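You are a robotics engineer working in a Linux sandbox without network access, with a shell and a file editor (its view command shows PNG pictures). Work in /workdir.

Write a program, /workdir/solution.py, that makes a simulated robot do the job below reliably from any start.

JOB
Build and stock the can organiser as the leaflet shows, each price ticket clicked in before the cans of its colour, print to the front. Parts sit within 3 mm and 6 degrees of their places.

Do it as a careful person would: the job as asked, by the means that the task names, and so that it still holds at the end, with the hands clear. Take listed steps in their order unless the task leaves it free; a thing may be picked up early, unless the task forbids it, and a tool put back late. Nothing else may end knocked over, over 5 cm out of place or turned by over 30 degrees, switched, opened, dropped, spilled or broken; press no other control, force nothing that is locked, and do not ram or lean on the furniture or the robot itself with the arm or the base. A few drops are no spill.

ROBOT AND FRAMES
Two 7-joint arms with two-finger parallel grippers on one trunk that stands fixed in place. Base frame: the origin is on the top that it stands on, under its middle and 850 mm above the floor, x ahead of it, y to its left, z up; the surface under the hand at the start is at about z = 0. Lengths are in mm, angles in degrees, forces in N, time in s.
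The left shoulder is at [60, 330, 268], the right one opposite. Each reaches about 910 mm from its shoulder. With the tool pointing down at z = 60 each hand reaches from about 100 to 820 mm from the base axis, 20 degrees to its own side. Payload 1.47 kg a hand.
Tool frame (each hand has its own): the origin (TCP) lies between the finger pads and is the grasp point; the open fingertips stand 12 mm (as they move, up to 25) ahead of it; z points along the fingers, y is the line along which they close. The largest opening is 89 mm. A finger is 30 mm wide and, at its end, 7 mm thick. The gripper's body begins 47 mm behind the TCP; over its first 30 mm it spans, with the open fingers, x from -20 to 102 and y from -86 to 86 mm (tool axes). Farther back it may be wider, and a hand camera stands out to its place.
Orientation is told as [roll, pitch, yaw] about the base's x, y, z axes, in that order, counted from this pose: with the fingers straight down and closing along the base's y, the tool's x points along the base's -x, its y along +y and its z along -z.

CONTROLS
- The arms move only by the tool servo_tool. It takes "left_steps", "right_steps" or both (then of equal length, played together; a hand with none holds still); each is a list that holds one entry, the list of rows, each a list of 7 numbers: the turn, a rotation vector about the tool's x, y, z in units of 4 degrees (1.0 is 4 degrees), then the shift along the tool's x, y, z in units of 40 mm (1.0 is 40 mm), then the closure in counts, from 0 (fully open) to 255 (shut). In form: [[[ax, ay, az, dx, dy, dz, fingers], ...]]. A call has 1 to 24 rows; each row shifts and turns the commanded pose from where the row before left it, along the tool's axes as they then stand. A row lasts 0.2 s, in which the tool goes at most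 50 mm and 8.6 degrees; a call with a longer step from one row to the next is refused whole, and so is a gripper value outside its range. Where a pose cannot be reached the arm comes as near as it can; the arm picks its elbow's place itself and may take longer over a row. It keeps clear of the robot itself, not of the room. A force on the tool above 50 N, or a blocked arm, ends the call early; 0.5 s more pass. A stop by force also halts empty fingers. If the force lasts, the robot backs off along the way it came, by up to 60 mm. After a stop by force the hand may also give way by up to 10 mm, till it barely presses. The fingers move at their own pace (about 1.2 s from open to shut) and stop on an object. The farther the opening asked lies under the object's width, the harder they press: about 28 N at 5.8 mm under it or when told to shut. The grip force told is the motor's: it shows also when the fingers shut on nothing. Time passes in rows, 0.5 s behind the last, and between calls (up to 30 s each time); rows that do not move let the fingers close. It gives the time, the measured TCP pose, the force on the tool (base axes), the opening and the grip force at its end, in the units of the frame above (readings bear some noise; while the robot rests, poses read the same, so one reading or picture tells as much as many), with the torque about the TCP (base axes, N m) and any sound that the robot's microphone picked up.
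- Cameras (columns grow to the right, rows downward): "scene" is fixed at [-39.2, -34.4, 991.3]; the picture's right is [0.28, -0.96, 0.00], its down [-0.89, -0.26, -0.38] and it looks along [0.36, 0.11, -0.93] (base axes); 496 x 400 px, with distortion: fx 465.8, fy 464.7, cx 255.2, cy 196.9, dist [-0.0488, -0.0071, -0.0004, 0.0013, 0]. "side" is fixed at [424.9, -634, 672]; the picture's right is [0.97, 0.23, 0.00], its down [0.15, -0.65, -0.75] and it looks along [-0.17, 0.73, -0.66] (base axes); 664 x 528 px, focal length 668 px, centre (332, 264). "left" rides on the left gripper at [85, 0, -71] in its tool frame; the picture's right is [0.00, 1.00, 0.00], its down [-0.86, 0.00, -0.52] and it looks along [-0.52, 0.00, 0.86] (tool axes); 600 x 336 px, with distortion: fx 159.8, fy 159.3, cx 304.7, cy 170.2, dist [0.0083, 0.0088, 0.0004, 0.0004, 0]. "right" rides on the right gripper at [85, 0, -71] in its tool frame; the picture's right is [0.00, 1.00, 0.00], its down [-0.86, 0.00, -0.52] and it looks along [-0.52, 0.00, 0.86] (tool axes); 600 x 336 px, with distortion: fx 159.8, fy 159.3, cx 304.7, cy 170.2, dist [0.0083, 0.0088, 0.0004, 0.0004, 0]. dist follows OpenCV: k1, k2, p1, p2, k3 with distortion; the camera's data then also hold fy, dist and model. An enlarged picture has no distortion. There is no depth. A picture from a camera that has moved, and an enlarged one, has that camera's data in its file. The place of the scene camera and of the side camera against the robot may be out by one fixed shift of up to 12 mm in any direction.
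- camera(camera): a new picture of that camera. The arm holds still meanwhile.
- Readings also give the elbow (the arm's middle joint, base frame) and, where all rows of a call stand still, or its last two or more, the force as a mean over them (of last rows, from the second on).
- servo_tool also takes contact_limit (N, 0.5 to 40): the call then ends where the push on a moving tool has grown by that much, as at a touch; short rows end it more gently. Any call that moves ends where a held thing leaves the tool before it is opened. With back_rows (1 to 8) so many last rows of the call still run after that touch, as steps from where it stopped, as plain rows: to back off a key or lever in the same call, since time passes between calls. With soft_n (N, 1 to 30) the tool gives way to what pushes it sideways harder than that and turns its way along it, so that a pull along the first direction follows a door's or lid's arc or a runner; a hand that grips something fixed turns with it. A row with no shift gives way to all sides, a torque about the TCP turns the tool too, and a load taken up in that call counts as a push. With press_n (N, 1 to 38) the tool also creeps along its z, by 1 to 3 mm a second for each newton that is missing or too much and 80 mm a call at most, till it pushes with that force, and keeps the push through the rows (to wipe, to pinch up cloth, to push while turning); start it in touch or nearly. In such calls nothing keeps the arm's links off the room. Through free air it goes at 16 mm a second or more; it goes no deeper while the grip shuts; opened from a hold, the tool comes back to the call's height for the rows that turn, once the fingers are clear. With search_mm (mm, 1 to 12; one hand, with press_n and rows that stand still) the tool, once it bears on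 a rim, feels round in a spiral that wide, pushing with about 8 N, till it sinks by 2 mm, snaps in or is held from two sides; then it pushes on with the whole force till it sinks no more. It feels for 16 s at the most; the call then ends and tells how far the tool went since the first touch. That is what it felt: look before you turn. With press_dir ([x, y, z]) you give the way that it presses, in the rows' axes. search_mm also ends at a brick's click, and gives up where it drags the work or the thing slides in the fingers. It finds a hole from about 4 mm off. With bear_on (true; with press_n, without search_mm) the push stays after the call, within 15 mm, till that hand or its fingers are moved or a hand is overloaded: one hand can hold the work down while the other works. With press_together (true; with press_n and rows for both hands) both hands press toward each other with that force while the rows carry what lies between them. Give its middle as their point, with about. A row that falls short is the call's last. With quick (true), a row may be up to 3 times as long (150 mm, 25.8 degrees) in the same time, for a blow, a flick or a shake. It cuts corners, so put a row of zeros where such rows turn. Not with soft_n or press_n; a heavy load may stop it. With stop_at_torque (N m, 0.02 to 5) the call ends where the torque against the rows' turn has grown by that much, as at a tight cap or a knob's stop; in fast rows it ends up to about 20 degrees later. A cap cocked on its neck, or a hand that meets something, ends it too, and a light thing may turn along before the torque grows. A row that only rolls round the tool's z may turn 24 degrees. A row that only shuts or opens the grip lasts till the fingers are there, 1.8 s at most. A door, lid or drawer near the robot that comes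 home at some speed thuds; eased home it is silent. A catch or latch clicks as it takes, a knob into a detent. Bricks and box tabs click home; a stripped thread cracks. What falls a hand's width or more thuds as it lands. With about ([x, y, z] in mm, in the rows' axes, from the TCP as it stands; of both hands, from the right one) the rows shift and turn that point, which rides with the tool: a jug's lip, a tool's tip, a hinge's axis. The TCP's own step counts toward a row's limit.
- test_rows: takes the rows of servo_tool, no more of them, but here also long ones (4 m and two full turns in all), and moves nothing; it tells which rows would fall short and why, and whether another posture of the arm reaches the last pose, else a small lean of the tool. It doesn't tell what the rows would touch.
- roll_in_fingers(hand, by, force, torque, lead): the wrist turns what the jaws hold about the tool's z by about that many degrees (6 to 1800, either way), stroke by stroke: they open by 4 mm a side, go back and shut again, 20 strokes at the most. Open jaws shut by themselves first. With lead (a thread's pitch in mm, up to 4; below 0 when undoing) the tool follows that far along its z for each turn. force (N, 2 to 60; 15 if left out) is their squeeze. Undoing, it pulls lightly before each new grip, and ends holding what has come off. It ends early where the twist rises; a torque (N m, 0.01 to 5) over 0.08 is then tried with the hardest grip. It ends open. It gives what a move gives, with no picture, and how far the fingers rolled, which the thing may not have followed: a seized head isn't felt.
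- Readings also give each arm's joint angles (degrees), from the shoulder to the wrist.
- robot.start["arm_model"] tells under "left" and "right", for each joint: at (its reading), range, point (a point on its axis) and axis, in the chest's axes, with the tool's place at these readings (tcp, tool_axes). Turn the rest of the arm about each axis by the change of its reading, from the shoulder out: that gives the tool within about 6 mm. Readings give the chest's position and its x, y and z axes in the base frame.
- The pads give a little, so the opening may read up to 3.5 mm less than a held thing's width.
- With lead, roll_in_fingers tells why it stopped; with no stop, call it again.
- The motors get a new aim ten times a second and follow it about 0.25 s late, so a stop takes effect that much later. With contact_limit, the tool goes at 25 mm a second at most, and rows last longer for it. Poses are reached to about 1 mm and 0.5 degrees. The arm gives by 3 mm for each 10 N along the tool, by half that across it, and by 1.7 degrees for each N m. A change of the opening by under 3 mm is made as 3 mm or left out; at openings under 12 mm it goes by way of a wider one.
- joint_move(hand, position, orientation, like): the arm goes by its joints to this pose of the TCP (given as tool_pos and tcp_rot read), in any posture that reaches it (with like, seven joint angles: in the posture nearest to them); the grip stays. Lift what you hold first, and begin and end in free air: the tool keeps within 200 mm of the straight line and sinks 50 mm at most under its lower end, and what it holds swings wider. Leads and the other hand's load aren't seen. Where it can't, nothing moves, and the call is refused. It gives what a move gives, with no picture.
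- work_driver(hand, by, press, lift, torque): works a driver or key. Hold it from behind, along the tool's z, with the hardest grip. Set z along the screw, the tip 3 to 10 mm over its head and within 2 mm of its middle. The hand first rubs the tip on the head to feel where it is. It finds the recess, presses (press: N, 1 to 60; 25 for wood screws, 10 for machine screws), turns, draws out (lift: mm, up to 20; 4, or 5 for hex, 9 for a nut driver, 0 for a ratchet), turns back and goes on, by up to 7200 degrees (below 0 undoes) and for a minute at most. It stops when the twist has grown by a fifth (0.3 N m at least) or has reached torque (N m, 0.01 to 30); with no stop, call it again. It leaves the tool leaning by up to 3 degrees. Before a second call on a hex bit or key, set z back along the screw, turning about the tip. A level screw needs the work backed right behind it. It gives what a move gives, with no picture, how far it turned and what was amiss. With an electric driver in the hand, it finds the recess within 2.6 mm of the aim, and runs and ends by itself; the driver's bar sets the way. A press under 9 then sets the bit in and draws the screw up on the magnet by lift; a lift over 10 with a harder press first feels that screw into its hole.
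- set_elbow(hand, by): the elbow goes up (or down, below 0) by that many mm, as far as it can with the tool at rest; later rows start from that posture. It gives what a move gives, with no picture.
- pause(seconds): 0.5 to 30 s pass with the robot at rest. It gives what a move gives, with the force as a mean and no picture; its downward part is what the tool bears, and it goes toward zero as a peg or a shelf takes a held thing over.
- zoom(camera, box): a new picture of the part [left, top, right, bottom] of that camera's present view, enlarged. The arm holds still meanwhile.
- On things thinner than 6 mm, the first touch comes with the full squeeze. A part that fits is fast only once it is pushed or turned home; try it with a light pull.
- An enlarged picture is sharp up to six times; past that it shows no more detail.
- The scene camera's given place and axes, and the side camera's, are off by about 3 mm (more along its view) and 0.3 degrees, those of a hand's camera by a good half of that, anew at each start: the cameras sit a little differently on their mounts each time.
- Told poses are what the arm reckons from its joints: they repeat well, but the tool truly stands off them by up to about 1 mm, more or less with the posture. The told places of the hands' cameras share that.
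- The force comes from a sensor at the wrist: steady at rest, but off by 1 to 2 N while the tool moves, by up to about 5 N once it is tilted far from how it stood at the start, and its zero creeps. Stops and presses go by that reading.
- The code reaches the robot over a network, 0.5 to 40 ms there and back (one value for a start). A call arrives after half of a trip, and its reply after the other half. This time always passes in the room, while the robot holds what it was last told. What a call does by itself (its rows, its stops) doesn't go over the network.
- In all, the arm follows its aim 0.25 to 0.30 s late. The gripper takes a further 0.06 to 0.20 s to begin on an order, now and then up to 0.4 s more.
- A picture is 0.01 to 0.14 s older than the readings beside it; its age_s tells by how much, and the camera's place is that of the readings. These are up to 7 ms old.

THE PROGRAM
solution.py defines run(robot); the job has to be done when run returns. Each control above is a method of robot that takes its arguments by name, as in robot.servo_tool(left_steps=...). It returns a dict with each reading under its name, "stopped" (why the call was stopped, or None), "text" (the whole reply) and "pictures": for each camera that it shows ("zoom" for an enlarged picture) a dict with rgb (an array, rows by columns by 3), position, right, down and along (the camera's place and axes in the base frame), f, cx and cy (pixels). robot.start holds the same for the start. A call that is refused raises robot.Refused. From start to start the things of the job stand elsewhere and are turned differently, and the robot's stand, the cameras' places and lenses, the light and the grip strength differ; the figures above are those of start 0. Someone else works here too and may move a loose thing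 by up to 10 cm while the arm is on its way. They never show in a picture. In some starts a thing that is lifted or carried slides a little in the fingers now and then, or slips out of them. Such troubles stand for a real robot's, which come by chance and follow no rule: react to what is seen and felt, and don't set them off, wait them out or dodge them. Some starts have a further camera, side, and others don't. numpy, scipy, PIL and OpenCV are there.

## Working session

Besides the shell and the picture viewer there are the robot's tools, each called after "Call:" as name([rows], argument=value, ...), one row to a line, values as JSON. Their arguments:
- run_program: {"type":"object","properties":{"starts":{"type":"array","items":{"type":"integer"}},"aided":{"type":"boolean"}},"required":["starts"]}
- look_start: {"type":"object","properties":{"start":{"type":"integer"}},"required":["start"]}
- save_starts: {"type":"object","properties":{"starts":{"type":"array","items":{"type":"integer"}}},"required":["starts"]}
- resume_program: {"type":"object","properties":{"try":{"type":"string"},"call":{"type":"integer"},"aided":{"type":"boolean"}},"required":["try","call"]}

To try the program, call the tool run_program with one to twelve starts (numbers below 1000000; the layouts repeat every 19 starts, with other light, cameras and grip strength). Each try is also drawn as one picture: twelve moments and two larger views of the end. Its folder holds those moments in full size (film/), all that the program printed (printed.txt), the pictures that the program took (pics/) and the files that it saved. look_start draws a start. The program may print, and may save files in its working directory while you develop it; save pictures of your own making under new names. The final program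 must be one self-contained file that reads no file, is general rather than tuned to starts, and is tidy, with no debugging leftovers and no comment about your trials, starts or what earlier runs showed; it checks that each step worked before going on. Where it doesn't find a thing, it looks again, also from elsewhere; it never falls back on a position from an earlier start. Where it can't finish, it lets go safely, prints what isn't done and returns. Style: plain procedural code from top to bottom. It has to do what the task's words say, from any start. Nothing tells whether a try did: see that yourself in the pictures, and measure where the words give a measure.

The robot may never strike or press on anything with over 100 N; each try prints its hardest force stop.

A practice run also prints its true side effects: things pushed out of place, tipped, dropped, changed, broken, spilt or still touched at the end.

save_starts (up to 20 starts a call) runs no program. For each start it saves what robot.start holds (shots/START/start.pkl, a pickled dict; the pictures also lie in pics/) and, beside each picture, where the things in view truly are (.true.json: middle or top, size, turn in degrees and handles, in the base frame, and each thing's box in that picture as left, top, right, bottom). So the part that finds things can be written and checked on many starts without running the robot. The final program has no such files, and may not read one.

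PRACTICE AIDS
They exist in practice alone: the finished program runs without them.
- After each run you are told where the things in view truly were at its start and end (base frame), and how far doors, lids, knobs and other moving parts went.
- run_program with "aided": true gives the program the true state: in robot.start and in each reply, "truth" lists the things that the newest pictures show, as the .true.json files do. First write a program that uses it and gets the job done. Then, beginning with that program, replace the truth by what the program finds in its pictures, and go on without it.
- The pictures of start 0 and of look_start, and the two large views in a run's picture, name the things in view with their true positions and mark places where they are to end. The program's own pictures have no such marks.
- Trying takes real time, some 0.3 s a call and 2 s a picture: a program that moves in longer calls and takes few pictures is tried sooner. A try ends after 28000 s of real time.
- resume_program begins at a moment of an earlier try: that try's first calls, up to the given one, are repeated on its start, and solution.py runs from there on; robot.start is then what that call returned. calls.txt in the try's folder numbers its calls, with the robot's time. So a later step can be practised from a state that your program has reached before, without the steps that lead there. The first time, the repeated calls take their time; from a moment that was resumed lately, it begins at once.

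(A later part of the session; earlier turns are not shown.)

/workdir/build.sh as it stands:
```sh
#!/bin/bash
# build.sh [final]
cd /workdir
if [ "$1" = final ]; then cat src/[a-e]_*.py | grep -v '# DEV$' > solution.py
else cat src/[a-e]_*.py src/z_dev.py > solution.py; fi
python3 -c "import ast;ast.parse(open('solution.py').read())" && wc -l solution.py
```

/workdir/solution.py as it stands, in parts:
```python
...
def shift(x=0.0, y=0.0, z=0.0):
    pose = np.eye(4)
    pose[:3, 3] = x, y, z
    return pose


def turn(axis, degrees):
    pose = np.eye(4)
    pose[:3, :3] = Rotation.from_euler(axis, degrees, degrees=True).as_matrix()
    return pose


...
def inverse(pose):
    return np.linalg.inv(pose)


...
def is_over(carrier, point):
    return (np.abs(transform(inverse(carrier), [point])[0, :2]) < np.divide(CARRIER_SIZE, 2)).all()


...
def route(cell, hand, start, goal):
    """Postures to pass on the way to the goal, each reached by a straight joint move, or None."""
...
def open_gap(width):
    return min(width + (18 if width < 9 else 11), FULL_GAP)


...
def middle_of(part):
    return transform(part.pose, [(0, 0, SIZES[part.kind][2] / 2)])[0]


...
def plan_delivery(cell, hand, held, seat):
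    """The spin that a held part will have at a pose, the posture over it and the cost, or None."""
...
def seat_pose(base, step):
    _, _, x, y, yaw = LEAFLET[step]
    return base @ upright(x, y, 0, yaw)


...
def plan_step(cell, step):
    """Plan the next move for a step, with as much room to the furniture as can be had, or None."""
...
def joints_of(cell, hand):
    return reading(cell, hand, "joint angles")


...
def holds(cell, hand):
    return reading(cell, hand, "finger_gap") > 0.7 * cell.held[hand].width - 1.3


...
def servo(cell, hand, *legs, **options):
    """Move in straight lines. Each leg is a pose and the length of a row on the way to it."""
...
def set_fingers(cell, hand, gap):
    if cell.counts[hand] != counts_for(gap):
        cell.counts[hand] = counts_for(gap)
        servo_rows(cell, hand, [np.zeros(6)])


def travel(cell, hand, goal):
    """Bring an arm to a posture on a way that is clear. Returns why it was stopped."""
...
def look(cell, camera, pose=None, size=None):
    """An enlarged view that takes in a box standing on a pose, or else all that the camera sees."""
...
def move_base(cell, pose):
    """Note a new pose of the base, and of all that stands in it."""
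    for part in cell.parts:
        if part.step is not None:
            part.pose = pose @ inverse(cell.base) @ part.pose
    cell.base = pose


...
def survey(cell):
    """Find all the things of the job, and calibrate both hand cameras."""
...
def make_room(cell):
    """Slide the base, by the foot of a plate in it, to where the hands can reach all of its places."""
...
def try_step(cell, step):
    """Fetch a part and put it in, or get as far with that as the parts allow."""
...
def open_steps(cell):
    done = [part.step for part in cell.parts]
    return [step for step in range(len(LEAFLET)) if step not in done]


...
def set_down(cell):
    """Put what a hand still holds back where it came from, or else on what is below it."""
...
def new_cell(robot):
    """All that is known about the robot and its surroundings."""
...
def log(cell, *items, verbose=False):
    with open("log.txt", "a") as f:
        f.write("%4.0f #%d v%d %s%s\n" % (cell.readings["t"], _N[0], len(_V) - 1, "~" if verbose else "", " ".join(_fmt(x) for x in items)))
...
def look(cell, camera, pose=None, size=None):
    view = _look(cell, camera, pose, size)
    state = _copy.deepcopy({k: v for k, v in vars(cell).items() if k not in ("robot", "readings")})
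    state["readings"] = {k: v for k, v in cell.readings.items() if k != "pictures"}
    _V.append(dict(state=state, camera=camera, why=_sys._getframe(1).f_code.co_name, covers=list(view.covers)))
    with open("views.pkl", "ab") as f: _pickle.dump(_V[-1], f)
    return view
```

```bash
cd /workdir && cat > dev/x_shift.py <<'EOF'


def _shifted(cell, what, step, rng):
    for _ in range(12):
        a = rng.uniform(0, 2 * np.pi); d = rng.uniform(35, 100)
        keep = (cell.base, dict(cell.carriers), list(cell.vacated), [p.pose for p in cell.parts])
        at = cell.base if what == "base" else cell.carriers[what] if what in cell.carriers else plan_step(cell, step).part.pose
        at = shift(*at[:3, 3]); ang = rng.uniform(-15, 15)
        move = shift(d * np.cos(a), d * np.sin(a)) @ at @ turn("z", ang) @ inverse(at)
        if what == "base":
            move_base(cell, move @ cell.base)
        elif what == "can":
            p = plan_step(cell, step).part
            p.pose = move @ p.pose
        else:
            c = cell.carriers[what]
            for p in cell.parts:
                if p.step is None and is_over(c, middle_of(p)): p.pose = move @ p.pose
            cell.vacated = [(k, move @ s if is_over(c, s[:3, 3]) else s) for k, s in cell.vacated]
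            cell.carriers[what] = move @ c
        plan = plan_step(cell, step)
        if plan and plan.cost < 22 and (what != "can" or plan.part is p):
            log(cell, "SHIFTED", what, d, np.degrees(a), ang)
            return
        cell.base, cell.carriers, cell.vacated = keep[:3]
        for p, pose in zip(cell.parts, keep[3]): p.pose = pose


_deliver = deliver
_todo = {}
def deliver(cell, step, stopover, fallen):
    if _todo.pop(step, None) and holds(cell, cell.active):
        rng = _todo["rng"]; hand = cell.active; held = cell.held[hand]
        plan = plan_delivery(cell, hand, held, seat_pose(cell.base, step))
        if plan:
            pts = np.array([joints_of(cell, hand)] + route(cell, hand, joints_of(cell, hand), plan.posture))
            h = rng.uniform(0.05, 0.95)
            travel(cell, hand, np.array([np.interp(h * (len(pts) - 1), range(len(pts)), pts[:, k]) for k in range(7)]))
            set_fingers(cell, hand, open_gap(held.width) + 4)
            servo(cell, hand, (shift(z=30) @ cell.aim[hand], 15))
            set_fingers(cell, hand, 0)
            log(cell, "FORCED DROP", h, held.part.pose)
    return _deliver(cell, step, stopover, fallen)


_spot_can = spot_can
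def spot_can(cell, views, part, middle):
    pose = _spot_can(cell, views, part, middle)
    _todo["n"] = 0 if pose is not None else _todo.get("n", 0) + 1
    if _todo["n"] > 3:
        _todo["n"] = 0
        things = cell.readings["truth"]
        log(cell, "CANS", [(t["name"], t["centre"], t.get("tilt")) for t in (things["things"] if isinstance(things, dict) else things) if t.get("tilt")])
        raise RuntimeError("can lost")
    return pose


def run(robot):
    cell = new_cell(robot)
    survey(cell)
    rng = _todo["rng"] = np.random.default_rng(int(abs(cell.corrections["left"][0, 3]) * 1000))
    shifts = {int(rng.integers(0, 3)): "base", int(rng.integers(3, 6)): "rack", int(rng.integers(6, 8)): "base", int(rng.integers(8, 10)): "rack",
              10: "can", 11: "tray", 12: "base", int(rng.integers(16, 19)): "tray"}
    for step in (13, 14, 15): _todo[step] = True
    for step in range(19):
        try:
            if step == 10: make_room(cell)
            if step in shifts: _shifted(cell, shifts[step], step, rng)
            for _ in range(10):
                if step in open_steps(cell):
                    try_step(cell, step)
        except Exception as trouble:
            log(cell, "TROUBLE", step, __import__("traceback").format_exc() if not isinstance(trouble, RuntimeError) else trouble)
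            print("Stopped:", step, trouble)
            look(cell, cell.active)
            set_down(cell)
    for hand in cell.rest:
        travel(cell, hand, cell.rest[hand])
    print("open", open_steps(cell))
    log(cell, "end", _time.time() - _T0)
EOF
./build.sh && cat dev/x_shift.py >> solution.py && df -h /workdir | tail -1 && du -sh runs && rm -rf runs/035_*/pics runs/035_*/film && du -sh runs
```

```text
2369 solution.py
/dev/vda        252G  2.3G   79G   3% /
778M	runs
478M	runs
```

Call:
run_program(starts=[0,1,4,6,7,12,14,18], aided=true)

```text
start 0: the program ran to its end; ended at 1273 s after 943 calls; force stops 0; side effects: none; picture: runs/036_start0/film.png
truly, at the start (base frame, mm): organiser base middle [287.0, 57.0, 9.0], turned -89.0 degrees; lane divider middle [355.0, 391.0, 39.0], turned 0.0 degrees; lane divider middle [355.0, 335.0, 39.0], turned 0.0 degrees; lane divider middle [355.0, 279.0, 39.0], turned 0.0 degrees; lane divider middle [355.0, 223.0, 39.0], turned 0.0 degrees; low stop middle [205.0, 379.0, 31.0], turned -90.0 degrees; low stop middle [205.0, 307.0, 31.0], turned -90.0 degrees; low stop middle [205.0, 235.0, 31.0], turned -90.0 degrees; tall stop middle [250.0, 379.0, 49.0], turned -90.0 degrees; tall stop middle [250.0, 307.0, 49.0], turned -90.0 degrees; tall stop middle [250.0, 235.0, 49.0], turned -90.0 degrees; stout can middle [285.0, -274.0, 72.0], turned 4.0 degrees; stout can middle [375.0, -124.0, 72.0], turned -21.0 degrees; pale ale can middle [276.0, -130.0, 72.0], turned 29.0 degrees; pale ale can middle [380.0, -196.0, 72.0], turned 4.0 degrees; pilsner can middle [280.0, -202.0, 72.0], turned 54.0 degrees
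truly, at the end (base frame, mm): organiser base middle [287.0, 57.0, 9.0], turned -89.0 degrees; lane divider middle [295.0, -39.0, 41.0], turned -179.0 degrees; lane divider middle [295.0, 27.0, 41.0], turned 1.0 degrees; lane divider middle [295.0, 91.0, 41.0], turned -180.0 degrees; lane divider middle [294.0, 157.0, 41.0], turned 0.0 degrees; low stop middle [233.0, -9.0, 33.0], turned 91.0 degrees; low stop middle [233.0, 57.0, 33.0], turned -90.0 degrees; low stop middle [232.0, 123.0, 33.0], turned -90.0 degrees; tall stop middle [348.0, 59.0, 51.0], turned -89.0 degrees; tall stop middle [353.0, -7.0, 51.0], turned -89.0 degrees; tall stop middle [348.0, 124.0, 51.0], turned -89.0 degrees; stout can middle [319.0, -153.0, 42.0], turned 57.0 degrees; stout can middle [475.0, -28.0, 27.0], turned -180.0 degrees; pale ale can middle [302.0, -68.0, 67.0], turned 43.0 degrees; pale ale can middle [281.0, -203.0, 72.0], turned -43.0 degrees; pilsner can middle [390.0, -198.0, 72.0], turned 3.0 degrees
Stopped: 12 'can'
Stopped: 13 'can'
Stopped: 14 can lost
Stopped: 15 'can'
Stopped: 16 no hand can bring a blue ticket to its place
Stopped: 17 'can'
Stopped: 18 'can'
open [12, 13, 14, 15, 16, 17, 18]

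start 1: the program ran to its end; ended at 1611 s after 1051 calls; force stops 0; side effects: none; picture: runs/036_start1/film.png
truly, at the start (base frame, mm): organiser base middle [266.0, 48.0, 9.0], turned -94.0 degrees; lane divider middle [347.0, 390.0, 39.0], turned -3.0 degrees; lane divider middle [344.0, 334.0, 39.0], turned -3.0 degrees; lane divider middle [341.0, 278.0, 39.0], turned -3.0 degrees; lane divider middle [338.0, 222.0, 39.0], turned -3.0 degrees; low stop middle [197.0, 386.0, 31.0], turned -93.0 degrees; low stop middle [193.0, 314.0, 31.0], turned -93.0 degrees; low stop middle [189.0, 242.0, 31.0], turned -93.0 degrees; tall stop middle [242.0, 384.0, 49.0], turned -93.0 degrees; tall stop middle [238.0, 312.0, 49.0], turned -93.0 degrees; tall stop middle [234.0, 240.0, 49.0], turned -93.0 degrees; stout can middle [274.0, -273.0, 72.0], turned 0.0 degrees; stout can middle [382.0, -121.0, 72.0], turned -96.0 degrees; pale ale can middle [273.0, -129.0, 72.0], turned 25.0 degrees; pale ale can middle [373.0, -201.0, 72.0], turned 0.0 degrees; pilsner can middle [273.0, -201.0, 72.0], turned 50.0 degrees
truly, at the end (base frame, mm): organiser base middle [266.0, 48.0, 9.0], turned -94.0 degrees; lane divider middle [266.0, -54.0, 41.0], turned 176.0 degrees; lane divider middle [282.0, 146.0, 41.0], turned -4.0 degrees; lane divider middle [271.0, 12.0, 41.0], turned -4.0 degrees; lane divider middle [277.0, 80.0, 41.0], turned -4.0 degrees; low stop middle [217.0, 118.0, 33.0], turned -94.0 degrees; low stop middle [207.0, -15.0, 33.0], turned 86.0 degrees; low stop middle [212.0, 52.0, 33.0], turned -93.0 degrees; tall stop middle [328.0, 44.0, 51.0], turned -94.0 degrees; tall stop middle [323.0, -23.0, 51.0], turned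 -93.0 degrees; tall stop middle [333.0, 110.0, 51.0], turned -94.0 degrees; stout can middle [233.0, -365.0, 27.0], turned -55.0 degrees; stout can middle [382.0, -121.0, 72.0], turned -96.0 degrees; pale ale can middle [418.0, 6.0, 27.0], turned -165.0 degrees; pale ale can middle [277.0, -125.0, 72.0], turned 31.0 degrees; pilsner can middle [341.0, -246.0, 43.0], turned 33.0 degrees
Stopped: 12 'can'
Stopped: 13 'can'
Stopped: 14 'can'
Stopped: 15 can lost
Stopped: 16 'can'
Stopped: 17 'can'
Stopped: 18 'can'
open [12, 13, 14, 15, 16, 17, 18]

start 4: the program ran to its end; ended at 1240 s after 910 calls; force stops 0; side effects: none; picture: runs/036_start4/film.png
truly, at the start (base frame, mm): organiser base middle [259.0, 265.0, 9.0], turned -88.0 degrees; lane divider middle [355.0, 591.0, 39.0], turned 0.0 degrees; lane divider middle [355.0, 535.0, 39.0], turned 0.0 degrees; lane divider middle [355.0, 479.0, 39.0], turned 0.0 degrees; lane divider middle [355.0, 423.0, 39.0], turned 0.0 degrees; low stop middle [205.0, 579.0, 31.0], turned -90.0 degrees; low stop middle [205.0, 507.0, 31.0], turned -90.0 degrees; low stop middle [205.0, 435.0, 31.0], turned -90.0 degrees; tall stop middle [250.0, 579.0, 49.0], turned -90.0 degrees; tall stop middle [250.0, 507.0, 49.0], turned -90.0 degrees; tall stop middle [250.0, 435.0, 49.0], turned -90.0 degrees; stout can middle [280.0, -79.0, 72.0], turned 0.0 degrees; stout can middle [364.0, 76.0, 72.0], turned -8.0 degrees; pale ale can middle [280.0, 65.0, 72.0], turned 25.0 degrees; pale ale can middle [380.0, -7.0, 72.0], turned 0.0 degrees; pilsner can middle [280.0, -7.0, 72.0], turned 50.0 degrees
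truly, at the end (base frame, mm): organiser base middle [330.0, 263.0, 9.0], turned -89.0 degrees; lane divider middle [340.0, 164.0, 41.0], turned 1.0 degrees; lane divider middle [338.0, 294.0, 41.0], turned 1.0 degrees; lane divider middle [335.0, 363.0, 41.0], turned 1.0 degrees; lane divider middle [339.0, 231.0, 41.0], turned -179.0 degrees; low stop middle [278.0, 197.0, 33.0], turned -89.0 degrees; low stop middle [276.0, 262.0, 33.0], turned -89.0 degrees; low stop middle [274.0, 328.0, 33.0], turned -89.0 degrees; tall stop middle [392.0, 265.0, 51.0], turned -89.0 degrees; tall stop middle [394.0, 199.0, 51.0], turned -89.0 degrees; tall stop middle [394.0, 331.0, 51.0], turned -89.0 degrees; stout can middle [194.0, 292.0, 34.0], turned -68.0 degrees; stout can middle [364.0, 76.0, 72.0], turned -8.0 degrees; pale ale can middle [61.0, 53.0, 26.0], turned 59.0 degrees; pale ale can middle [362.0, 262.0, 74.0], turned 1.0 degrees; pilsner can middle [162.0, 217.0, 27.0], turned 98.0 degrees
Stopped: 12 'can'
Stopped: 14 'can'
Stopped: 15 can lost
Stopped: 16 'can'
Stopped: 17 no hand can bring a orange ticket to its place
Stopped: 18 'can'
open [12, 13, 14, 15, 16, 17, 18]

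start 6: the program ran to its end; ended at 1231 s after 927 calls; force stops 0; side effects: none; picture: runs/036_start6/film.png
truly, at the start (base frame, mm): organiser base middle [330.0, 260.0, 9.0], turned -94.0 degrees; lane divider middle [416.0, 600.0, 39.0], turned -3.0 degrees; lane divider middle [413.0, 544.0, 39.0], turned -3.0 degrees; lane divider middle [410.0, 488.0, 39.0], turned -3.0 degrees; lane divider middle [407.0, 432.0, 39.0], turned -3.0 degrees; low stop middle [266.0, 596.0, 31.0], turned -93.0 degrees; low stop middle [262.0, 524.0, 31.0], turned -93.0 degrees; low stop middle [258.0, 452.0, 31.0], turned -93.0 degrees; tall stop middle [311.0, 594.0, 49.0], turned -93.0 degrees; tall stop middle [307.0, 522.0, 49.0], turned -93.0 degrees; tall stop middle [303.0, 450.0, 49.0], turned -93.0 degrees; stout can middle [329.0, -74.0, 72.0], turned 3.0 degrees; stout can middle [420.0, 76.0, 72.0], turned -22.0 degrees; pale ale can middle [320.0, 70.0, 72.0], turned 28.0 degrees; pale ale can middle [424.0, 4.0, 72.0], turned 3.0 degrees; pilsner can middle [324.0, -2.0, 72.0], turned 53.0 degrees
truly, at the end (base frame, mm): organiser base middle [330.0, 260.0, 9.0], turned -94.0 degrees; lane divider middle [331.0, 160.0, 41.0], turned 176.0 degrees; lane divider middle [335.0, 226.0, 41.0], turned 176.0 degrees; lane divider middle [341.0, 292.0, 41.0], turned -4.0 degrees; lane divider middle [345.0, 357.0, 41.0], turned -4.0 degrees; low stop middle [272.0, 198.0, 33.0], turned -94.0 degrees; low stop middle [276.0, 263.0, 33.0], turned -94.0 degrees; low stop middle [281.0, 330.0, 33.0], turned -94.0 degrees; tall stop middle [392.0, 256.0, 51.0], turned -94.0 degrees; tall stop middle [387.0, 190.0, 51.0], turned -94.0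 degrees; tall stop middle [397.0, 320.0, 51.0], turned -94.0 degrees; stout can middle [438.0, -35.0, 43.0], turned 8.0 degrees; stout can middle [420.0, 75.0, 72.0], turned -22.0 degrees; pale ale can middle [365.0, 75.0, 42.0], turned -8.0 degrees; pale ale can middle [363.0, 259.0, 74.0], turned -5.0 degrees; pilsner can middle [467.0, 148.0, 31.0], turned 127.0 degrees
Stopped: 12 'can'
Stopped: 14 can lost
Stopped: 15 can lost
Stopped: 16 'can'
Stopped: 17 'can'
Stopped: 18 'can'
open [12, 13, 14, 15, 16, 17, 18]

start 7: the program ran to its end; ended at 991 s after 731 calls; force stops 0; side effects: none; picture: runs/036_start7/film.png
truly, at the start (base frame, mm): organiser base middle [316.0, 103.0, 9.0], turned -87.0 degrees; lane divider middle [358.0, 447.0, 39.0], turned 2.0 degrees; lane divider middle [360.0, 391.0, 39.0], turned 2.0 degrees; lane divider middle [362.0, 335.0, 39.0], turned 2.0 degrees; lane divider middle [365.0, 279.0, 39.0], turned 2.0 degrees; low stop middle [208.0, 429.0, 31.0], turned -88.0 degrees; low stop middle [211.0, 357.0, 31.0], turned -88.0 degrees; low stop middle [214.0, 285.0, 31.0], turned -88.0 degrees; tall stop middle [253.0, 431.0, 49.0], turned -88.0 degrees; tall stop middle [256.0, 359.0, 49.0], turned -88.0 degrees; tall stop middle [259.0, 287.0, 49.0], turned -88.0 degrees; stout can middle [280.0, -229.0, 72.0], turned 0.0 degrees; stout can middle [370.0, -77.0, 72.0], turned 81.0 degrees; pale ale can middle [272.0, -69.0, 72.0], turned -31.0 degrees; pale ale can middle [380.0, -157.0, 72.0], turned 0.0 degrees; pilsner can middle [280.0, -157.0, 72.0], turned 50.0 degrees
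truly, at the end (base frame, mm): organiser base middle [316.0, 103.0, 9.0], turned -87.0 degrees; lane divider middle [329.0, 2.0, 41.0], turned 3.0 degrees; lane divider middle [326.0, 68.0, 41.0], turned 3.0 degrees; lane divider middle [322.0, 139.0, 41.0], turned -177.0 degrees; lane divider middle [319.0, 202.0, 41.0], turned 3.0 degrees; low stop middle [265.0, 34.0, 33.0], turned 93.0 degrees; low stop middle [261.0, 100.0, 33.0], turned -87.0 degrees; low stop middle [258.0, 166.0, 33.0], turned -87.0 degrees; tall stop middle [378.0, 105.0, 51.0], turned -87.0 degrees; tall stop middle [381.0, 40.0, 51.0], turned -87.0 degrees; tall stop middle [374.0, 172.0, 51.0], turned -87.0 degrees; stout can middle [384.0, -162.0, 72.0], turned 8.0 degrees; stout can middle [370.0, -77.0, 72.0], turned 81.0 degrees; pale ale can middle [291.0, -76.0, 42.0], turned 1.0 degrees; pale ale can middle [380.0, -227.0, 72.0], turned 24.0 degrees; pilsner can middle [290.0, -230.0, 42.0], turned 0.0 degrees
Stopped: 12 'can'
Stopped: 13 'can'
Stopped: 14 can lost
Stopped: 15 'can'
Stopped: 16 'can'
Stopped: 17 'can'
Stopped: 18 'can'
open [12, 13, 14, 15, 16, 17, 18]

start 12: the program ran to its end; ended at 1423 s after 1001 calls; force stops 1, the hardest at 50 N; side effects: lane can blue1 was dropped, not set down; lane can black1 was dropped, not set down; lane can blue2 was dropped, not set down; lane can orange1 was dropped, not set down; picture: runs/036_start12/film.png
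truly, at the start (base frame, mm): organiser base middle [322.0, 221.0, 9.0], turned 3.0 degrees; lane divider middle [349.0, 548.0, 39.0], turned 0.0 degrees; lane divider middle [349.0, 492.0, 39.0], turned 0.0 degrees; lane divider middle [349.0, 436.0, 39.0], turned 0.0 degrees; lane divider middle [349.0, 380.0, 39.0], turned 0.0 degrees; low stop middle [199.0, 536.0, 31.0], turned -90.0 degrees; low stop middle [199.0, 464.0, 31.0], turned -90.0 degrees; low stop middle [199.0, 392.0, 31.0], turned -90.0 degrees; tall stop middle [244.0, 536.0, 49.0], turned -90.0 degrees; tall stop middle [244.0, 464.0, 49.0], turned -90.0 degrees; tall stop middle [244.0, 392.0, 49.0], turned -90.0 degrees; stout can middle [280.0, -129.0, 72.0], turned 0.0 degrees; stout can middle [373.0, 30.0, 72.0], turned -72.0 degrees; pale ale can middle [280.0, 15.0, 72.0], turned 25.0 degrees; pale ale can middle [380.0, -57.0, 72.0], turned 0.0 degrees; pilsner can middle [280.0, -57.0, 72.0], turned 50.0 degrees
truly, at the end (base frame, mm): organiser base middle [306.0, 221.0, 9.0], turned 5.0 degrees; lane divider middle [404.0, 239.0, 41.0], turned -85.0 degrees; lane divider middle [340.0, 233.0, 41.0], turned -84.0 degrees; lane divider middle [270.0, 225.0, 41.0], turned -85.0 degrees; lane divider middle [207.0, 220.0, 41.0], turned -84.0 degrees; low stop middle [377.0, 174.0, 33.0], turned -175.0 degrees; low stop middle [311.0, 168.0, 33.0], turned -175.0 degrees; low stop middle [246.0, 161.0, 33.0], turned -174.0 degrees; tall stop middle [295.0, 352.0, 19.0], turned -176.0 degrees; tall stop middle [365.0, 289.0, 51.0], turned -174.0 degrees; tall stop middle [234.0, 277.0, 51.0], turned -174.0 degrees; stout can middle [304.0, 86.0, 27.0], turned 104.0 degrees;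 stout can middle [412.0, -37.0, 72.0], turned -8.0 degrees; pale ale can middle [470.0, 108.0, 27.0], turned -178.0 degrees; pale ale can middle [299.0, 232.0, 44.0], turned -172.0 degrees; pilsner can middle [280.0, -129.0, 72.0], turned 37.0 degrees
Stopped: 11 can lost
Stopped: 12 'can'
Stopped: 13 can lost
Stopped: 14 'can'
Stopped: 15 'can'
Stopped: 16 'can'
Stopped: 17 'can'
Stopped: 18 'can'
open [11, 12, 13, 14, 15, 16, 17, 18]

start 14: the program ran to its end; ended at 1077 s after 784 calls; force stops 0; side effects: none; picture: runs/036_start14/film.png
truly, at the start (base frame, mm): organiser base middle [334.0, 101.0, 9.0], turned -91.0 degrees; lane divider middle [355.0, 441.0, 39.0], turned 0.0 degrees; lane divider middle [355.0, 385.0, 39.0], turned 0.0 degrees; lane divider middle [355.0, 329.0, 39.0], turned 0.0 degrees; lane divider middle [355.0, 273.0, 39.0], turned 0.0 degrees; low stop middle [205.0, 429.0, 31.0], turned -90.0 degrees; low stop middle [205.0, 357.0, 31.0], turned -90.0 degrees; low stop middle [205.0, 285.0, 31.0], turned -90.0 degrees; tall stop middle [250.0, 429.0, 49.0], turned -90.0 degrees; tall stop middle [250.0, 357.0, 49.0], turned -90.0 degrees; tall stop middle [250.0, 285.0, 49.0], turned -90.0 degrees; stout can middle [280.0, -229.0, 72.0], turned 0.0 degrees; stout can middle [397.0, -86.0, 72.0], turned -103.0 degrees; pale ale can middle [290.0, -68.0, 72.0], turned -82.0 degrees; pale ale can middle [380.0, -157.0, 72.0], turned 0.0 degrees; pilsner can middle [280.0, -157.0, 72.0], turned 50.0 degrees
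truly, at the end (base frame, mm): organiser base middle [334.0, 102.0, 9.0], turned -91.0 degrees; lane divider middle [341.0, 3.0, 41.0], turned -1.0 degrees; lane divider middle [342.0, 66.0, 41.0], turned -1.0 degrees; lane divider middle [343.0, 135.0, 41.0], turned 179.0 degrees; lane divider middle [343.0, 201.0, 41.0], turned -1.0 degrees; low stop middle [279.0, 37.0, 33.0], turned 89.0 degrees; low stop middle [280.0, 103.0, 33.0], turned -91.0 degrees; low stop middle [281.0, 169.0, 33.0], turned -91.0 degrees; tall stop middle [490.0, 80.0, 37.0], turned -89.0 degrees; tall stop middle [396.0, 35.0, 51.0], turned 89.0 degrees; tall stop middle [397.0, 167.0, 51.0], turned -91.0 degrees; stout can middle [365.0, 94.0, 44.0], turned 89.0 degrees; stout can middle [397.0, -86.0, 72.0], turned -103.0 degrees; pale ale can middle [80.0, -7.0, 27.0], turned 7.0 degrees; pale ale can middle [381.0, -227.0, 72.0], turned 24.0 degrees; pilsner can middle [286.0, -230.0, 72.0], turned -5.0 degrees
Stopped: 12 'can'
Stopped: 13 'can'
Stopped: 14 'can'
Stopped: 15 'can'
Stopped: 16 'can'
Stopped: 17 'can'
Stopped: 18 'can'
open [12, 13, 14, 15, 16, 17, 18]

start 18: the program ran to its end; ended at 998 s after 710 calls; force stops 0; side effects: none; picture: runs/036_start18/film.png
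truly, at the start (base frame, mm): organiser base middle [233.0, 45.0, 9.0], turned 167.0 degrees; lane divider middle [363.0, 394.0, 39.0], turned -5.0 degrees; lane divider middle [358.0, 339.0, 39.0], turned -5.0 degrees; lane divider middle [353.0, 283.0, 39.0], turned -5.0 degrees; lane divider middle [348.0, 227.0, 39.0], turned -5.0 degrees; low stop middle [213.0, 396.0, 31.0], turned -95.0 degrees; low stop middle [206.0, 324.0, 31.0], turned -95.0 degrees; low stop middle [200.0, 252.0, 31.0], turned -95.0 degrees; tall stop middle [258.0, 392.0, 49.0], turned -95.0 degrees; tall stop middle [251.0, 320.0, 49.0], turned -95.0 degrees; tall stop middle [245.0, 248.0, 49.0], turned -95.0 degrees; stout can middle [278.0, -274.0, 72.0], turned -2.0 degrees; stout can middle [383.0, -134.0, 72.0], turned -27.0 degrees; pale ale can middle [283.0, -130.0, 72.0], turned 23.0 degrees; pale ale can middle [381.0, -205.0, 72.0], turned -2.0 degrees; pilsner can middle [281.0, -202.0, 72.0], turned 48.0 degrees
truly, at the end (base frame, mm): organiser base middle [233.0, 45.0, 9.0], turned 167.0 degrees; lane divider middle [135.0, 59.0, 41.0], turned -103.0 degrees; lane divider middle [199.0, 44.0, 41.0], turned -103.0 degrees; lane divider middle [263.0, 30.0, 41.0], turned -103.0 degrees; lane divider middle [328.0, 15.0, 41.0], turned -103.0 degrees; low stop middle [181.0, 113.0, 33.0], turned -13.0 degrees; low stop middle [245.0, 98.0, 33.0], turned -13.0 degrees; low stop middle [309.0, 83.0, 33.0], turned 167.0 degrees; tall stop middle [219.0, -16.0, 51.0], turned -13.0 degrees; tall stop middle [155.0, -1.0, 51.0], turned 167.0 degrees; tall stop middle [283.0, -30.0, 51.0], turned 167.0 degrees; stout can middle [421.0, 80.0, 27.0], turned -56.0 degrees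; stout can middle [383.0, -134.0, 72.0], turned -27.0 degrees; pale ale can middle [297.0, 13.0, 74.0], turned -65.0 degrees; pale ale can middle [226.0, 15.0, 74.0], turned -103.0 degrees; pilsner can middle [379.0, -277.0, 72.0], turned 87.0 degrees
Stopped: 12 'can'
Stopped: 13 can lost
Stopped: 14 'can'
Stopped: 15 can lost
Stopped: 16 'can'
Stopped: 17 'can'
Stopped: 18 'can'
open [12, 13, 14, 15, 16, 17, 18]
```

```bash
cd /workdir && grep -A22 -m1 "TROUBLE" runs/036_start14/log.txt | cut -c1-150; for s in 0 1 4 6 7 12 14 18; do echo == $s; grep -a "SHIFTED\|LOST\|TROUBLE\|FORCED\|HEARD\|GRIP FAILED\|^.\{10,20\}   carrier\|base spotted\|OUT OF\| STOP" runs/036_start$s/log.txt | awk '/TROUBLE/{n++} n<2' | cut -c1-120 | tail -n +2; done
```

```text
 647 #492 v112 TROUBLE 12 Traceback (most recent call last):
  File "solution.py", line 2440, in run
    try_step(cell, step)
    ~~~~~~~~^^^^^^^^^^^^
  File "solution.py", line 2241, in try_step
    if not deliver(cell, step, plan.stopover, fallen):
           ~~~~~~~^^^^^^^^^^^^^^^^^^^^^^^^^^^^^^^^^^^
  File "solution.py", line 2412, in deliver
    return _deliver(cell, step, stopover, fallen)
  File "solution.py", line 2071, in deliver
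    find_base(cell)
    ~~~~~~~~~^^^^^^
  File "solution.py", line 1626, in find_base
    if not spot_base(cell, look(cell, cell.active, shift(*middle), size), middle, 150):
           ~~~~~~~~~^^^^^^^^^^^^^^^^^^^^^^^^^^^^^^^^^^^^^^^^^^^^^^^^^^^^^^^^^^^^^^^^^^
  File "solution.py", line 1612, in spot_base
    tops = [carried(seat_pose(np.eye(4), part.step), top_edges(part.kind, part.colour))
                                                     ~~~~~~~~~^^^^^^^^^^^^^^^^^^^^^^^^
  File "solution.py", line 1283, in top_edges
    return edge_points(rectangle(width - 2 * CORNER_CUTS[kind], thickness, height), colour, 3)
                                             ~~~~~~~~~~~^^^^^^
KeyError: 'can'

== 0
  59 #67 v25 SHIFTED base 50.2 159.8 -12.1
  90 #88 v28 base spotted <286.6 57.9 18.0|0.4> (0.85 0.66 0.70)
 211 #183 v47 SHIFTED rack 91.5 356.7 -6.6
 220 #188 v48 LOST low stop green <288.9 242.5 16.0|-96.8> None ()
 236 #198 v49   carrier (91.3 6.4) 0.97
 327 #265 v61 SHIFTED base 72.0 251.5 10.2
 347 #281 v64 base spotted <287.3 57.4 18.0|0.2> (0.76 0.43 0.53)
 363 #292 v67 SHIFTED rack 66.1 348.2 10.6
 377 #297 v68 LOST divider white <423.9 274.6 16.0|10.2> None ()
 379 #300 v69   carrier (77.6 10.6) 0.87
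 451 #352 v81 SHIFTED can 51.7 176.3 11.1
 460 #357 v82 LOST can orange <328.8 -192.5 16.0|11.1> None ()
 467 #363 v83   carrier (89.3 37.9) 0.21
 513 #397 v91 SHIFTED tray 73.9 341.7 -4.2
 521 #402 v92 LOST can blue <449.7 -297.3 16.0|25.8> None ()
 525 #406 v93   carrier (64.4 2.9) 0.18
 545 #421 v98 LOST can blue <351.4 -224.1 16.0|48.8> None ()
 548 #424 v99   carrier (71.5 4.1) 0.83
 592 #456 v107 SHIFTED base 61.3 351.7 11.8
 618 #475 v110 TROUBLE 12 Traceback (most recent call last):
 649 #494 v112 HEARD thud
 652 #496 v112 FORCED DROP 0.37 <304.7 -63.1 186.4|23.3>
 652 #496 v112 LOST can orange <275.0 -129.7 16.0|30.0> (304.7 -63.1 186.4) (thud)
 680 #518 v117 GRIP FAILED 31.8 <299.3 -49.4 138.8|26.3> 64.1
 688 #524 v118 GRIP FAILED 12.0 <299.0 -50.2 119.0|21.1> 64.4
 695 #530 v119 GRIP FAILED 31.3 <299.4 -49.1 138.3|21.9> 64.1
 696 #531 v119 LOST can orange <299.1 -48.9 0.0|21.0> (299.1 -48.9 55.5) (thud)
 719 #548 v124 GRIP FAILED 35.6 <299.6 -44.4 142.6|0.4> 65.5
 720 #549 v124 LOST can orange <298.5 -48.2 0.0|22.0> (298.5 -48.2 55.5) (thud)
 744 #566 v129 GRIP FAILED 33.6 <299.2 -48.6 140.6|-26.2> 64.7
 745 #567 v129 LOST can orange <299.0 -49.1 0.0|23.0> (299.0 -49.1 55.5) (thud)
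 769 #584 v134 GRIP FAILED 36.8 <305.4 -45.1 143.8|153.7> 64.7
 771 #585 v134 LOST can orange <303.1 -49.3 0.0|32.0> (303.1 -49.3 55.5) (thud)
 791 #602 v139 GRIP FAILED 25.0 <317.2 58.9 148.0|26.3> 64.4
 793 #603 v139 LOST can orange <317.4 58.3 16.0|1.0> (317.4 58.3 71.5) (thud)
== 1
 133 #109 v28 SHIFTED base 78.3 243.9 -13.9
 150 #124 v31 base spotted <266.0 48.3 18.0|-4.1> (0.86 0.63 0.70)
 164 #135 v34 SHIFTED rack 48.6 349.0 -4.4
 172 #140 v35 LOST low stop green <250.6 384.3 16.0|-97.6> None ()
 192 #151 v36   carrier (16.8 4.6) 0.43
 276 #207 v45 LOST low stop green <241.1 313.0 16.0|-97.6> None ()
 288 #216 v46   carrier (22.7 4.3) 0.50
 322 #238 v51 LOST low stop green <231.6 241.6 16.0|-97.6> None ()
 333 #246 v52   carrier (20.8 4.3) 0.49
 430 #311 v65 LOST divider white <400.9 376.4 16.0|-7.6> None ()
 437 #316 v66   carrier (10.7 4.5) 0.49
 482 #347 v73 SHIFTED base 77.3 285.6 -13.3
 496 #357 v74 LOST divider white <393.5 320.9 16.0|-7.6> None ()
 510 #367 v75   carrier (12.2 4.4) 0.58
 558 #397 v81 LOST divider white <344.2 334.6 15.7|176.7> None ()
 574 #407 v82   carrier (12.2 0.19) 0.66
 623 #438 v89 base spotted <266.6 48.7 18.0|-4.1> (0.79 0.49 0.44)
 819 #515 v95 LOST divider white <271.6 14.8 18.0|-4.2> (271.6 14.8 18.0) ()
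 842 #530 v99 OUT OF ITS PLACE
 872 #549 v103 SHIFTED rack 69.3 326.8 -10.2
 879 #553 v104 LOST divider white <400.3 177.3 16.0|-13.4> None ()
 957 #602 v114 LOST divider white <415.3 291.2 18.8|-13.9> (388.9 263.6 18.7) ()
1042 #658 v123 SHIFTED can 79.9 243.9 10.7
1063 #669 v124 LOST can orange <338.8 -272.2 16.0|12.7> None ()
1072 #676 v125   carrier (1.1 0.62) 0.87
1117 #710 v133 SHIFTED tray 89.8 270.6 -7.6
1128 #715 v134 LOST can blue <275.8 -288.9 16.0|43.7> None ()
1130 #718 v135   carrier (76.3 8.2) 0.83
1173 #751 v143 SHIFTED base 96.4 1.3 9.4
1202 #771 v146 TROUBLE 12 Traceback (most recent call last):
1237 #791 v148 HEARD thud
1240 #793 v148 FORCED DROP 0.90 <335.7 28.6 184.9|7.3>
1240 #793 v148 LOST can orange <272.8 -129.9 16.0|28.0> (335.7 28.6 184.9) (thud)
== 4
 113 #98 v25 SHIFTED base 41.4 79.0 12.9
 128 #112 v28 base spotted <260.4 263.5 18.0|1.7> (0.86 0.57 0.74)
 141 #123 v31 SHIFTED rack 66.5 18.0 -1.7
 146 #128 v32 LOST low stop green <272.2 601.3 16.0|-91.8> None ()
 153 #132 v33   carrier (65.0 1.6) 0.94
 308 #244 v55 SHIFTED base 76.2 60.2 -1.3
 325 #258 v58 base spotted <331.9 262.7 18.0|1.3> (0.70 0.39 0.43)
 385 #300 v65 SHIFTED rack 93.6 147.0 5.3
 390 #305 v66 LOST divider white <280.8 533.8 16.0|5.2> None ()
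 439 #338 v75 SHIFTED can 44.3 305.5 -13.2
 449 #343 v76 LOST can orange <406.2 -43.2 16.0|-12.2> None ()
 462 #350 v77   carrier (115.7 15.2) 0.14
 515 #387 v85 SHIFTED tray 63.5 42.0 -0.42
 526 #392 v86 LOST can blue <426.9 -36.9 16.0|24.6> None ()
 539 #399 v87   carrier (126.5 0.44) 0.14
 612 #457 v97 SHIFTED base 67.0 133.6 -6.6
 618 #462 v98 LOST can black <327.3 -36.0 16.0|-0.4> None ()
 626 #469 v99   carrier (121.0 38.9) 0.13
 668 #500 v106 TROUBLE 12 Traceback (most recent call last):
 688 #512 v108 LOST can orange <328.6 107.8 16.0|23.6> None ()
 690 #515 v109   carrier (65.4 0.67) 0.62
 718 #538 v114 HEARD thud
 721 #540 v114 FORCED DROP 0.89 <266.9 297.6 197.2|-1.3>
 721 #540 v114 LOST can orange <280.1 63.3 16.0|25.0> (266.9 297.6 197.2) (thud)
 745 #559 v119 GRIP FAILED 18.8 <362.3 261.2 141.8|0.0> 64.4
 753 #565 v120 GRIP FAILED 18.9 <362.3 261.4 141.9|-0.0> 64.4
 760 #571 v121 GRIP FAILED 18.6 <362.7 261.6 141.6|1.1> 64.4
 762 #572 v121 LOST can orange <361.8 261.6 16.0|0.0> (361.8 261.6 71.5) (thud)
 784 #589 v126 GRIP FAILED 18.7 <366.2 261.6 141.7|-179.8> 64.4
 786 #590 v126 LOST can orange <364.8 261.9 16.0|2.0> (364.8 261.9 71.5) (thud)
 809 #608 v131 GRIP FAILED 18.9 <367.4 261.5 141.6|176.3> 64.4
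 810 #609 v131 LOST can orange <364.5 261.9 16.0|1.0> (364.5 261.9 71.5) (thud)
 832 #627 v136 GRIP FAILED 19.2 <363.7 261.1 141.9|-3.6> 63.9
 834 #628 v136 LOST can orange <361.1 261.3 16.0|1.0> (361.1 261.3 71.5) (thud)
 858 #646 v141 GRIP FAILED 19.7 <368.7 261.7 141.4|176.0> 63.9
 860 #647 v141 LOST can orange <363.4 262.0 16.0|2.0> (363.4 262.0 71.5) (thud)
 883 #665 v146 GRIP FAILED 19.0 <360.8 261.4 141.7|-3.6> 64.4
 884 #666 v146 LOST can orange <361.8 261.3 16.0|0.0> (361.8 261.3 71.5) (thud)
 920 #692 v151 FORCED DROP 0.91 <262.5 235.1 197.2|0.9>
 920 #692 v151 LOST can blue <279.6 -9.1 16.0|50.0> (262.5 235.1 197.2) (thud)
== 6
  90 #85 v25 SHIFTED base 81.5 279.9 12.5
 110 #100 v28 base spotted <331.0 260.0 18.0|-4.3> (0.86 0.58 0.77)
 197 #173 v43 SHIFTED rack 94.7 309.7 -14.2
 201 #177 v44 LOST low stop green <305.4 407.6 16.0|-107.3> None ()
 204 #180 v45   carrier (102.4 14.0) 0.87
 273 #234 v57 SHIFTED base 66.5 157.4 -13.0
 292 #249 v60 base spotted <330.4 259.4 18.0|-4.3> (0.87 0.50 0.57)
 307 #261 v63 SHIFTED rack 55.5 282.5 6.2
 319 #266 v64 LOST divider white <424.7 438.9 16.0|2.9> None ()
 322 #269 v65   carrier (57.6 6.1) 0.86
 414 #329 v78 LOST divider white <345.0 357.7 18.0|-4.2> (345.0 357.7 18.0) ()
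 428 #341 v82 OUT OF ITS PLACE
 519 #395 v87 SHIFTED can 83.1 107.7 -6.6
 527 #400 v88 LOST can orange <400.6 82.8 16.0|-2.6> None ()
 532 #403 v89   carrier (2.0 2.5) 0.58
 573 #436 v97 SHIFTED tray 99.2 281.7 14.6
 586 #441 v98 LOST can blue <348.6 -100.2 16.0|72.0> None ()
 600 #450 v99   carrier (124.8 17.2) 0.79
 649 #484 v107 SHIFTED base 94.3 317.8 6.2
 679 #504 v110 TROUBLE 12 Traceback (most recent call last):
 712 #525 v112 FORCED DROP 0.55 <358.2 137.4 182.7|14.3>
 712 #525 v112 LOST can orange <320.4 70.1 16.0|29.0> (358.2 137.4 182.7) ()
 730 #541 v117 LOST can orange <361.2 264.9 0.0|0.0> None ()
 751 #559 v123 LOST can orange <361.2 252.9 0.0|0.0> None ()
 772 #577 v129 LOST can orange <362.7 252.9 0.0|0.0> None ()
 792 #595 v135 LOST can orange <362.7 252.9 0.0|0.0> None ()
 813 #613 v141 LOST can orange <362.7 252.9 0.0|0.0> None ()
 834 #631 v147 LOST can orange <362.7 254.4 0.0|0.0> None ()
 855 #649 v153 LOST can orange <362.7 254.4 0.0|0.0> None ()
 878 #669 v159 GRIP FAILED 30.6 <361.1 252.3 137.6|26.5> 65.6
 884 #673 v160 LOST can orange <360.1 252.6 0.0|86.0> None ()
 918 #699 v166 HEARD thud
 920 #701 v166 FORCED DROP 0.88 <375.5 113.6 183.6|57.9>
 920 #701 v166 LOST can blue <323.0 -7.2 16.0|54.0> (375.5 113.6 183.6) (thud)
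== 7
  54 #59 v21 SHIFTED base 35.4 52.4 9.9
  74 #74 v24 base spotted <316.3 103.5 18.0|3.0> (0.92 0.76 0.64)
 176 #153 v39 SHIFTED rack 99.0 288.3 -3.7
 182 #158 v40 LOST low stop green <241.6 269.9 16.0|-91.5> None ()
 198 #168 v41   carrier (100.4 4.0) 0.87
 278 #227 v53 SHIFTED base 51.8 23.1 -12.3
 305 #247 v56 base spotted <316.6 103.5 18.0|3.0> (0.76 0.50 0.45)
 345 #279 v63 SHIFTED rack 80.8 152.6 -1.9
 352 #284 v64 LOST divider white <289.2 371.4 16.0|0.5> None ()
 356 #287 v65   carrier (75.4 1.9) 0.99
 428 #338 v77 SHIFTED can 57.1 253.3 -2.1
 444 #343 v78 LOST can orange <363.5 -212.2 16.0|-2.1> None ()
 454 #350 v79   carrier (124.3 7.2) 0.08
 501 #384 v87 SHIFTED tray 41.5 153.4 -5.7
 508 #389 v88 LOST can blue <334.8 -218.5 16.0|19.3> None ()
 512 #392 v89   carrier (46.6 5.3) 0.69
 556 #425 v97 SHIFTED base 41.9 275.4 5.0
 575 #441 v100 TROUBLE 12 Traceback (most recent call last):
 609 #460 v102 HEARD thud
 612 #462 v102 FORCED DROP 0.42 <286.3 -18.4 188.1|-14.9>
 612 #462 v102 LOST can orange <272.1 -69.3 16.0|-31.0> (286.3 -18.4 188.1) (thud)
== 12
 108 #92 v24 SHIFTED base 57.8 225.2 -5.9
 123 #105 v27 base spotted <322.7 220.3 18.0|93.3> (0.97 0.47 0.73)
 137 #116 v30 SHIFTED rack 89.9 82.6 -12.5
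 143 #121 v31 LOST low stop green <213.4 575.5 16.0|-102.5> None ()
 151 #125 v32   carrier (91.0 12.4) 0.94
 252 #202 v48 SHIFTED base 59.3 222.7 13.7
 272 #217 v51 base spotted <323.1 220.6 18.0|93.3> (0.79 0.49 0.49)
 389 #294 v63 SHIFTED rack 90.5 17.4 -9.6
 400 #298 v64 LOST divider white <421.3 400.8 16.0|-9.7> None ()
 402 #301 v65   carrier (83.4 9.5) 1.0
 472 #354 v77 SHIFTED can 52.4 272.5 13.2
 495 #361 v78 LOST can orange <382.3 -110.4 16.0|13.2> None ()
 499 #364 v79   carrier (2.6 0.55) 0.56
 542 #398 v87 SHIFTED tray 40.1 39.3 -3.5
 552 #404 v88 LOST can blue <406.6 -108.1 16.0|22.9> None ()
 557 #408 v89   carrier (43.8 7.9) 0.40
 584 #428 v94 LOST can blue <311.9 -29.3 16.0|46.9> None ()
 591 #434 v95   carrier (129.2 53.7) 0.08
 626 #458 v100 STOP joint_move stopped (right hand): the held thing left the tool; the commanded pose is now the measure
 626 #458 v100 HEARD thud, thud
 626 #458 v100 LOST can blue <380.1 -129.1 16.0|24.0> (204.4 281.7 244.6) (thud)
 701 #514 v116 TROUBLE 11 can lost
 702 #516 v117 SHIFTED base 83.4 87.8 9.8
 709 #520 v118 LOST can black <307.2 -100.9 16.0|-4.1> None (thud)
 711 #523 v119   carrier (46.1 4.0) 0.49
== 14
  89 #85 v25 SHIFTED base 64.9 86.9 10.8
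 109 #101 v28 base spotted <334.0 101.3 18.0|-0.6> (0.93 0.53 0.58)
 218 #180 v43 SHIFTED rack 48.5 337.0 10.0
 222 #184 v44 LOST low stop green <264.5 249.5 16.0|-80.0> None ()
 237 #194 v45   carrier (46.0 9.8) 0.99
 330 #260 v57 SHIFTED base 78.3 146.5 -3.9
 348 #275 v60 base spotted <334.4 102.2 18.0|-0.6> (0.88 0.52 0.57)
 362 #286 v63 SHIFTED rack 62.0 257.0 -12.5
 366 #290 v64 LOST divider white <322.1 204.8 16.0|-12.3> None ()
 371 #293 v65   carrier (24.9 12.4) 1.0
 442 #346 v77 SHIFTED can 52.3 234.7 7.1
 452 #351 v78 LOST can orange <349.3 -199.3 16.0|9.1> None ()
 462 #358 v79   carrier (120.3 54.9) 0.16
 513 #394 v87 SHIFTED tray 77.7 352.3 -1.2
 523 #399 v88 LOST can blue <455.3 -240.5 16.0|22.8> None ()
 535 #406 v89   carrier (182.9 8.6) 0.10
 557 #422 v94 LOST can blue <356.9 -166.6 16.0|49.8> None ()
 560 #425 v95   carrier (77.4 0.92) 0.81
 580 #440 v100 LOST can blue <307.3 -219.0 16.0|0.9> None ()
 585 #443 v101   carrier (0.77 0.29) 0.60
 626 #476 v109 SHIFTED base 86.2 217.3 -6.2
 647 #492 v112 TROUBLE 12 Traceback (most recent call last):
 678 #511 v114 HEARD thud
 680 #513 v114 FORCED DROP 0.43 <275.7 -16.3 183.0|-49.7>
 680 #513 v114 LOST can orange <290.4 -67.8 16.0|-82.0> (275.7 -16.3 183.0) (thud)
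 708 #534 v119 GRIP FAILED 18.3 <369.0 101.5 141.3|-180.0> 64.0
 716 #540 v120 GRIP FAILED 18.8 <368.6 101.8 141.8|180.0> 64.0
 723 #546 v121 GRIP FAILED 18.6 <368.7 101.5 141.6|-180.0> 64.0
 725 #547 v121 LOST can orange <367.6 101.7 16.0|0.0> (367.6 101.7 71.5) (thud)
== 18
  83 #74 v20 SHIFTED base 62.0 207.7 -6.1
 103 #89 v23 base spotted <232.0 44.6 18.0|-103.0> (0.89 0.43 0.32)
 202 #162 v38 SHIFTED rack 66.8 321.9 12.1
 207 #166 v39 LOST low stop green <268.2 189.0 16.0|-82.9> None ()
 216 #174 v40   carrier (63.1 12.4) 0.98
 309 #236 v52 SHIFTED base 58.0 148.2 0.41
 329 #251 v55 base spotted <231.5 46.2 18.0|-103.1> (0.86 0.52 0.48)
 368 #283 v62 SHIFTED rack 56.1 91.3 8.3
 373 #288 v63 LOST divider white <357.8 288.8 16.0|3.1> None ()
 419 #321 v72 SHIFTED can 42.6 103.0 -1.0
 433 #328 v73 LOST can orange <370.2 -163.8 16.0|-2.0> None ()
 437 #331 v74   carrier (0.23 0.02) 0.78
 482 #365 v82 SHIFTED tray 43.3 121.8 -13.0
 493 #370 v83 LOST can blue <336.7 -255.5 16.0|11.0> None ()
 496 #373 v84   carrier (61.7 13.0) 0.74
 542 #407 v92 SHIFTED base 56.3 2.4 11.3
 565 #423 v95 TROUBLE 12 Traceback (most recent call last):
 598 #442 v97 HEARD thud
 601 #444 v97 FORCED DROP 0.73 <296.9 12.9 192.1|-60.3>
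 601 #444 v97 LOST can orange <282.9 -129.9 16.0|24.0> (296.9 12.9 192.1) (thud)
```

```bash
cd /workdir && ls runs/036_start0/film | head -20; python3 - <<'EOF'
from PIL import Image
import glob
ims=[]
for s in (0,1,4,6,7,12,14,18):
    fs=sorted(glob.glob(f'runs/036_start{s}/film/*'))
    ims.append(Image.open(fs[-1]).convert('RGB'))
print(fs[-3:],ims[0].size)
w,h=500,400
M=Image.new('RGB',(4*w,2*h))
for i,im in enumerate(ims): M.paste(im.resize((w,h)),((i%4)*w,(i//4)*h))
M.save('v/a.png')
EOF
cat dev/v_l.py; grep -a -h -B3 -A2 "SLIPPED OUT" runs/0{1,2,3}*_start*/log.txt | grep -a -A4 " can " | grep -a "LOST can\|left the tool\| can .* lean" | cut -c1-140 | grep -v FORCED | head -0; grep -a -l "LOST can" runs/0{1,2}*_start*/log.txt runs/03[0-1]*/log.txt
```

```text
00_0s.png
01_48s.png
02_81s.png
03_137s.png
04_193s.png
05_303s.png
06_424s.png
07_619s.png
08_725s.png
09_895s.png
10_1050s.png
11_1273s.png
['runs/036_start18/film/09_728s.png', 'runs/036_start18/film/10_852s.png', 'runs/036_start18/film/11_998s.png'] (640, 400)
exec(open('/workdir/dev/rp.py').read())
from PIL import Image
ims=[]
for a in sys.argv[2:]:
    run,k=a.split(':'); ims.append(draw(V(files(run)[int(k)]),[],1,.7))
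n=int(sys.argv[1]); ims=[cv2.resize(i,(440,246)) for i in ims]; ims+=[ims[0]*0]*(-len(ims)%n)
Image.fromarray(np.vstack([np.hstack(ims[j:j+n]) for j in range(0,len(ims),n)])).save('v/a.png')
runs/020_start51/log.txt
runs/028_start108/log.txt
runs/028_start111/log.txt
runs/030_start141/log.txt
```

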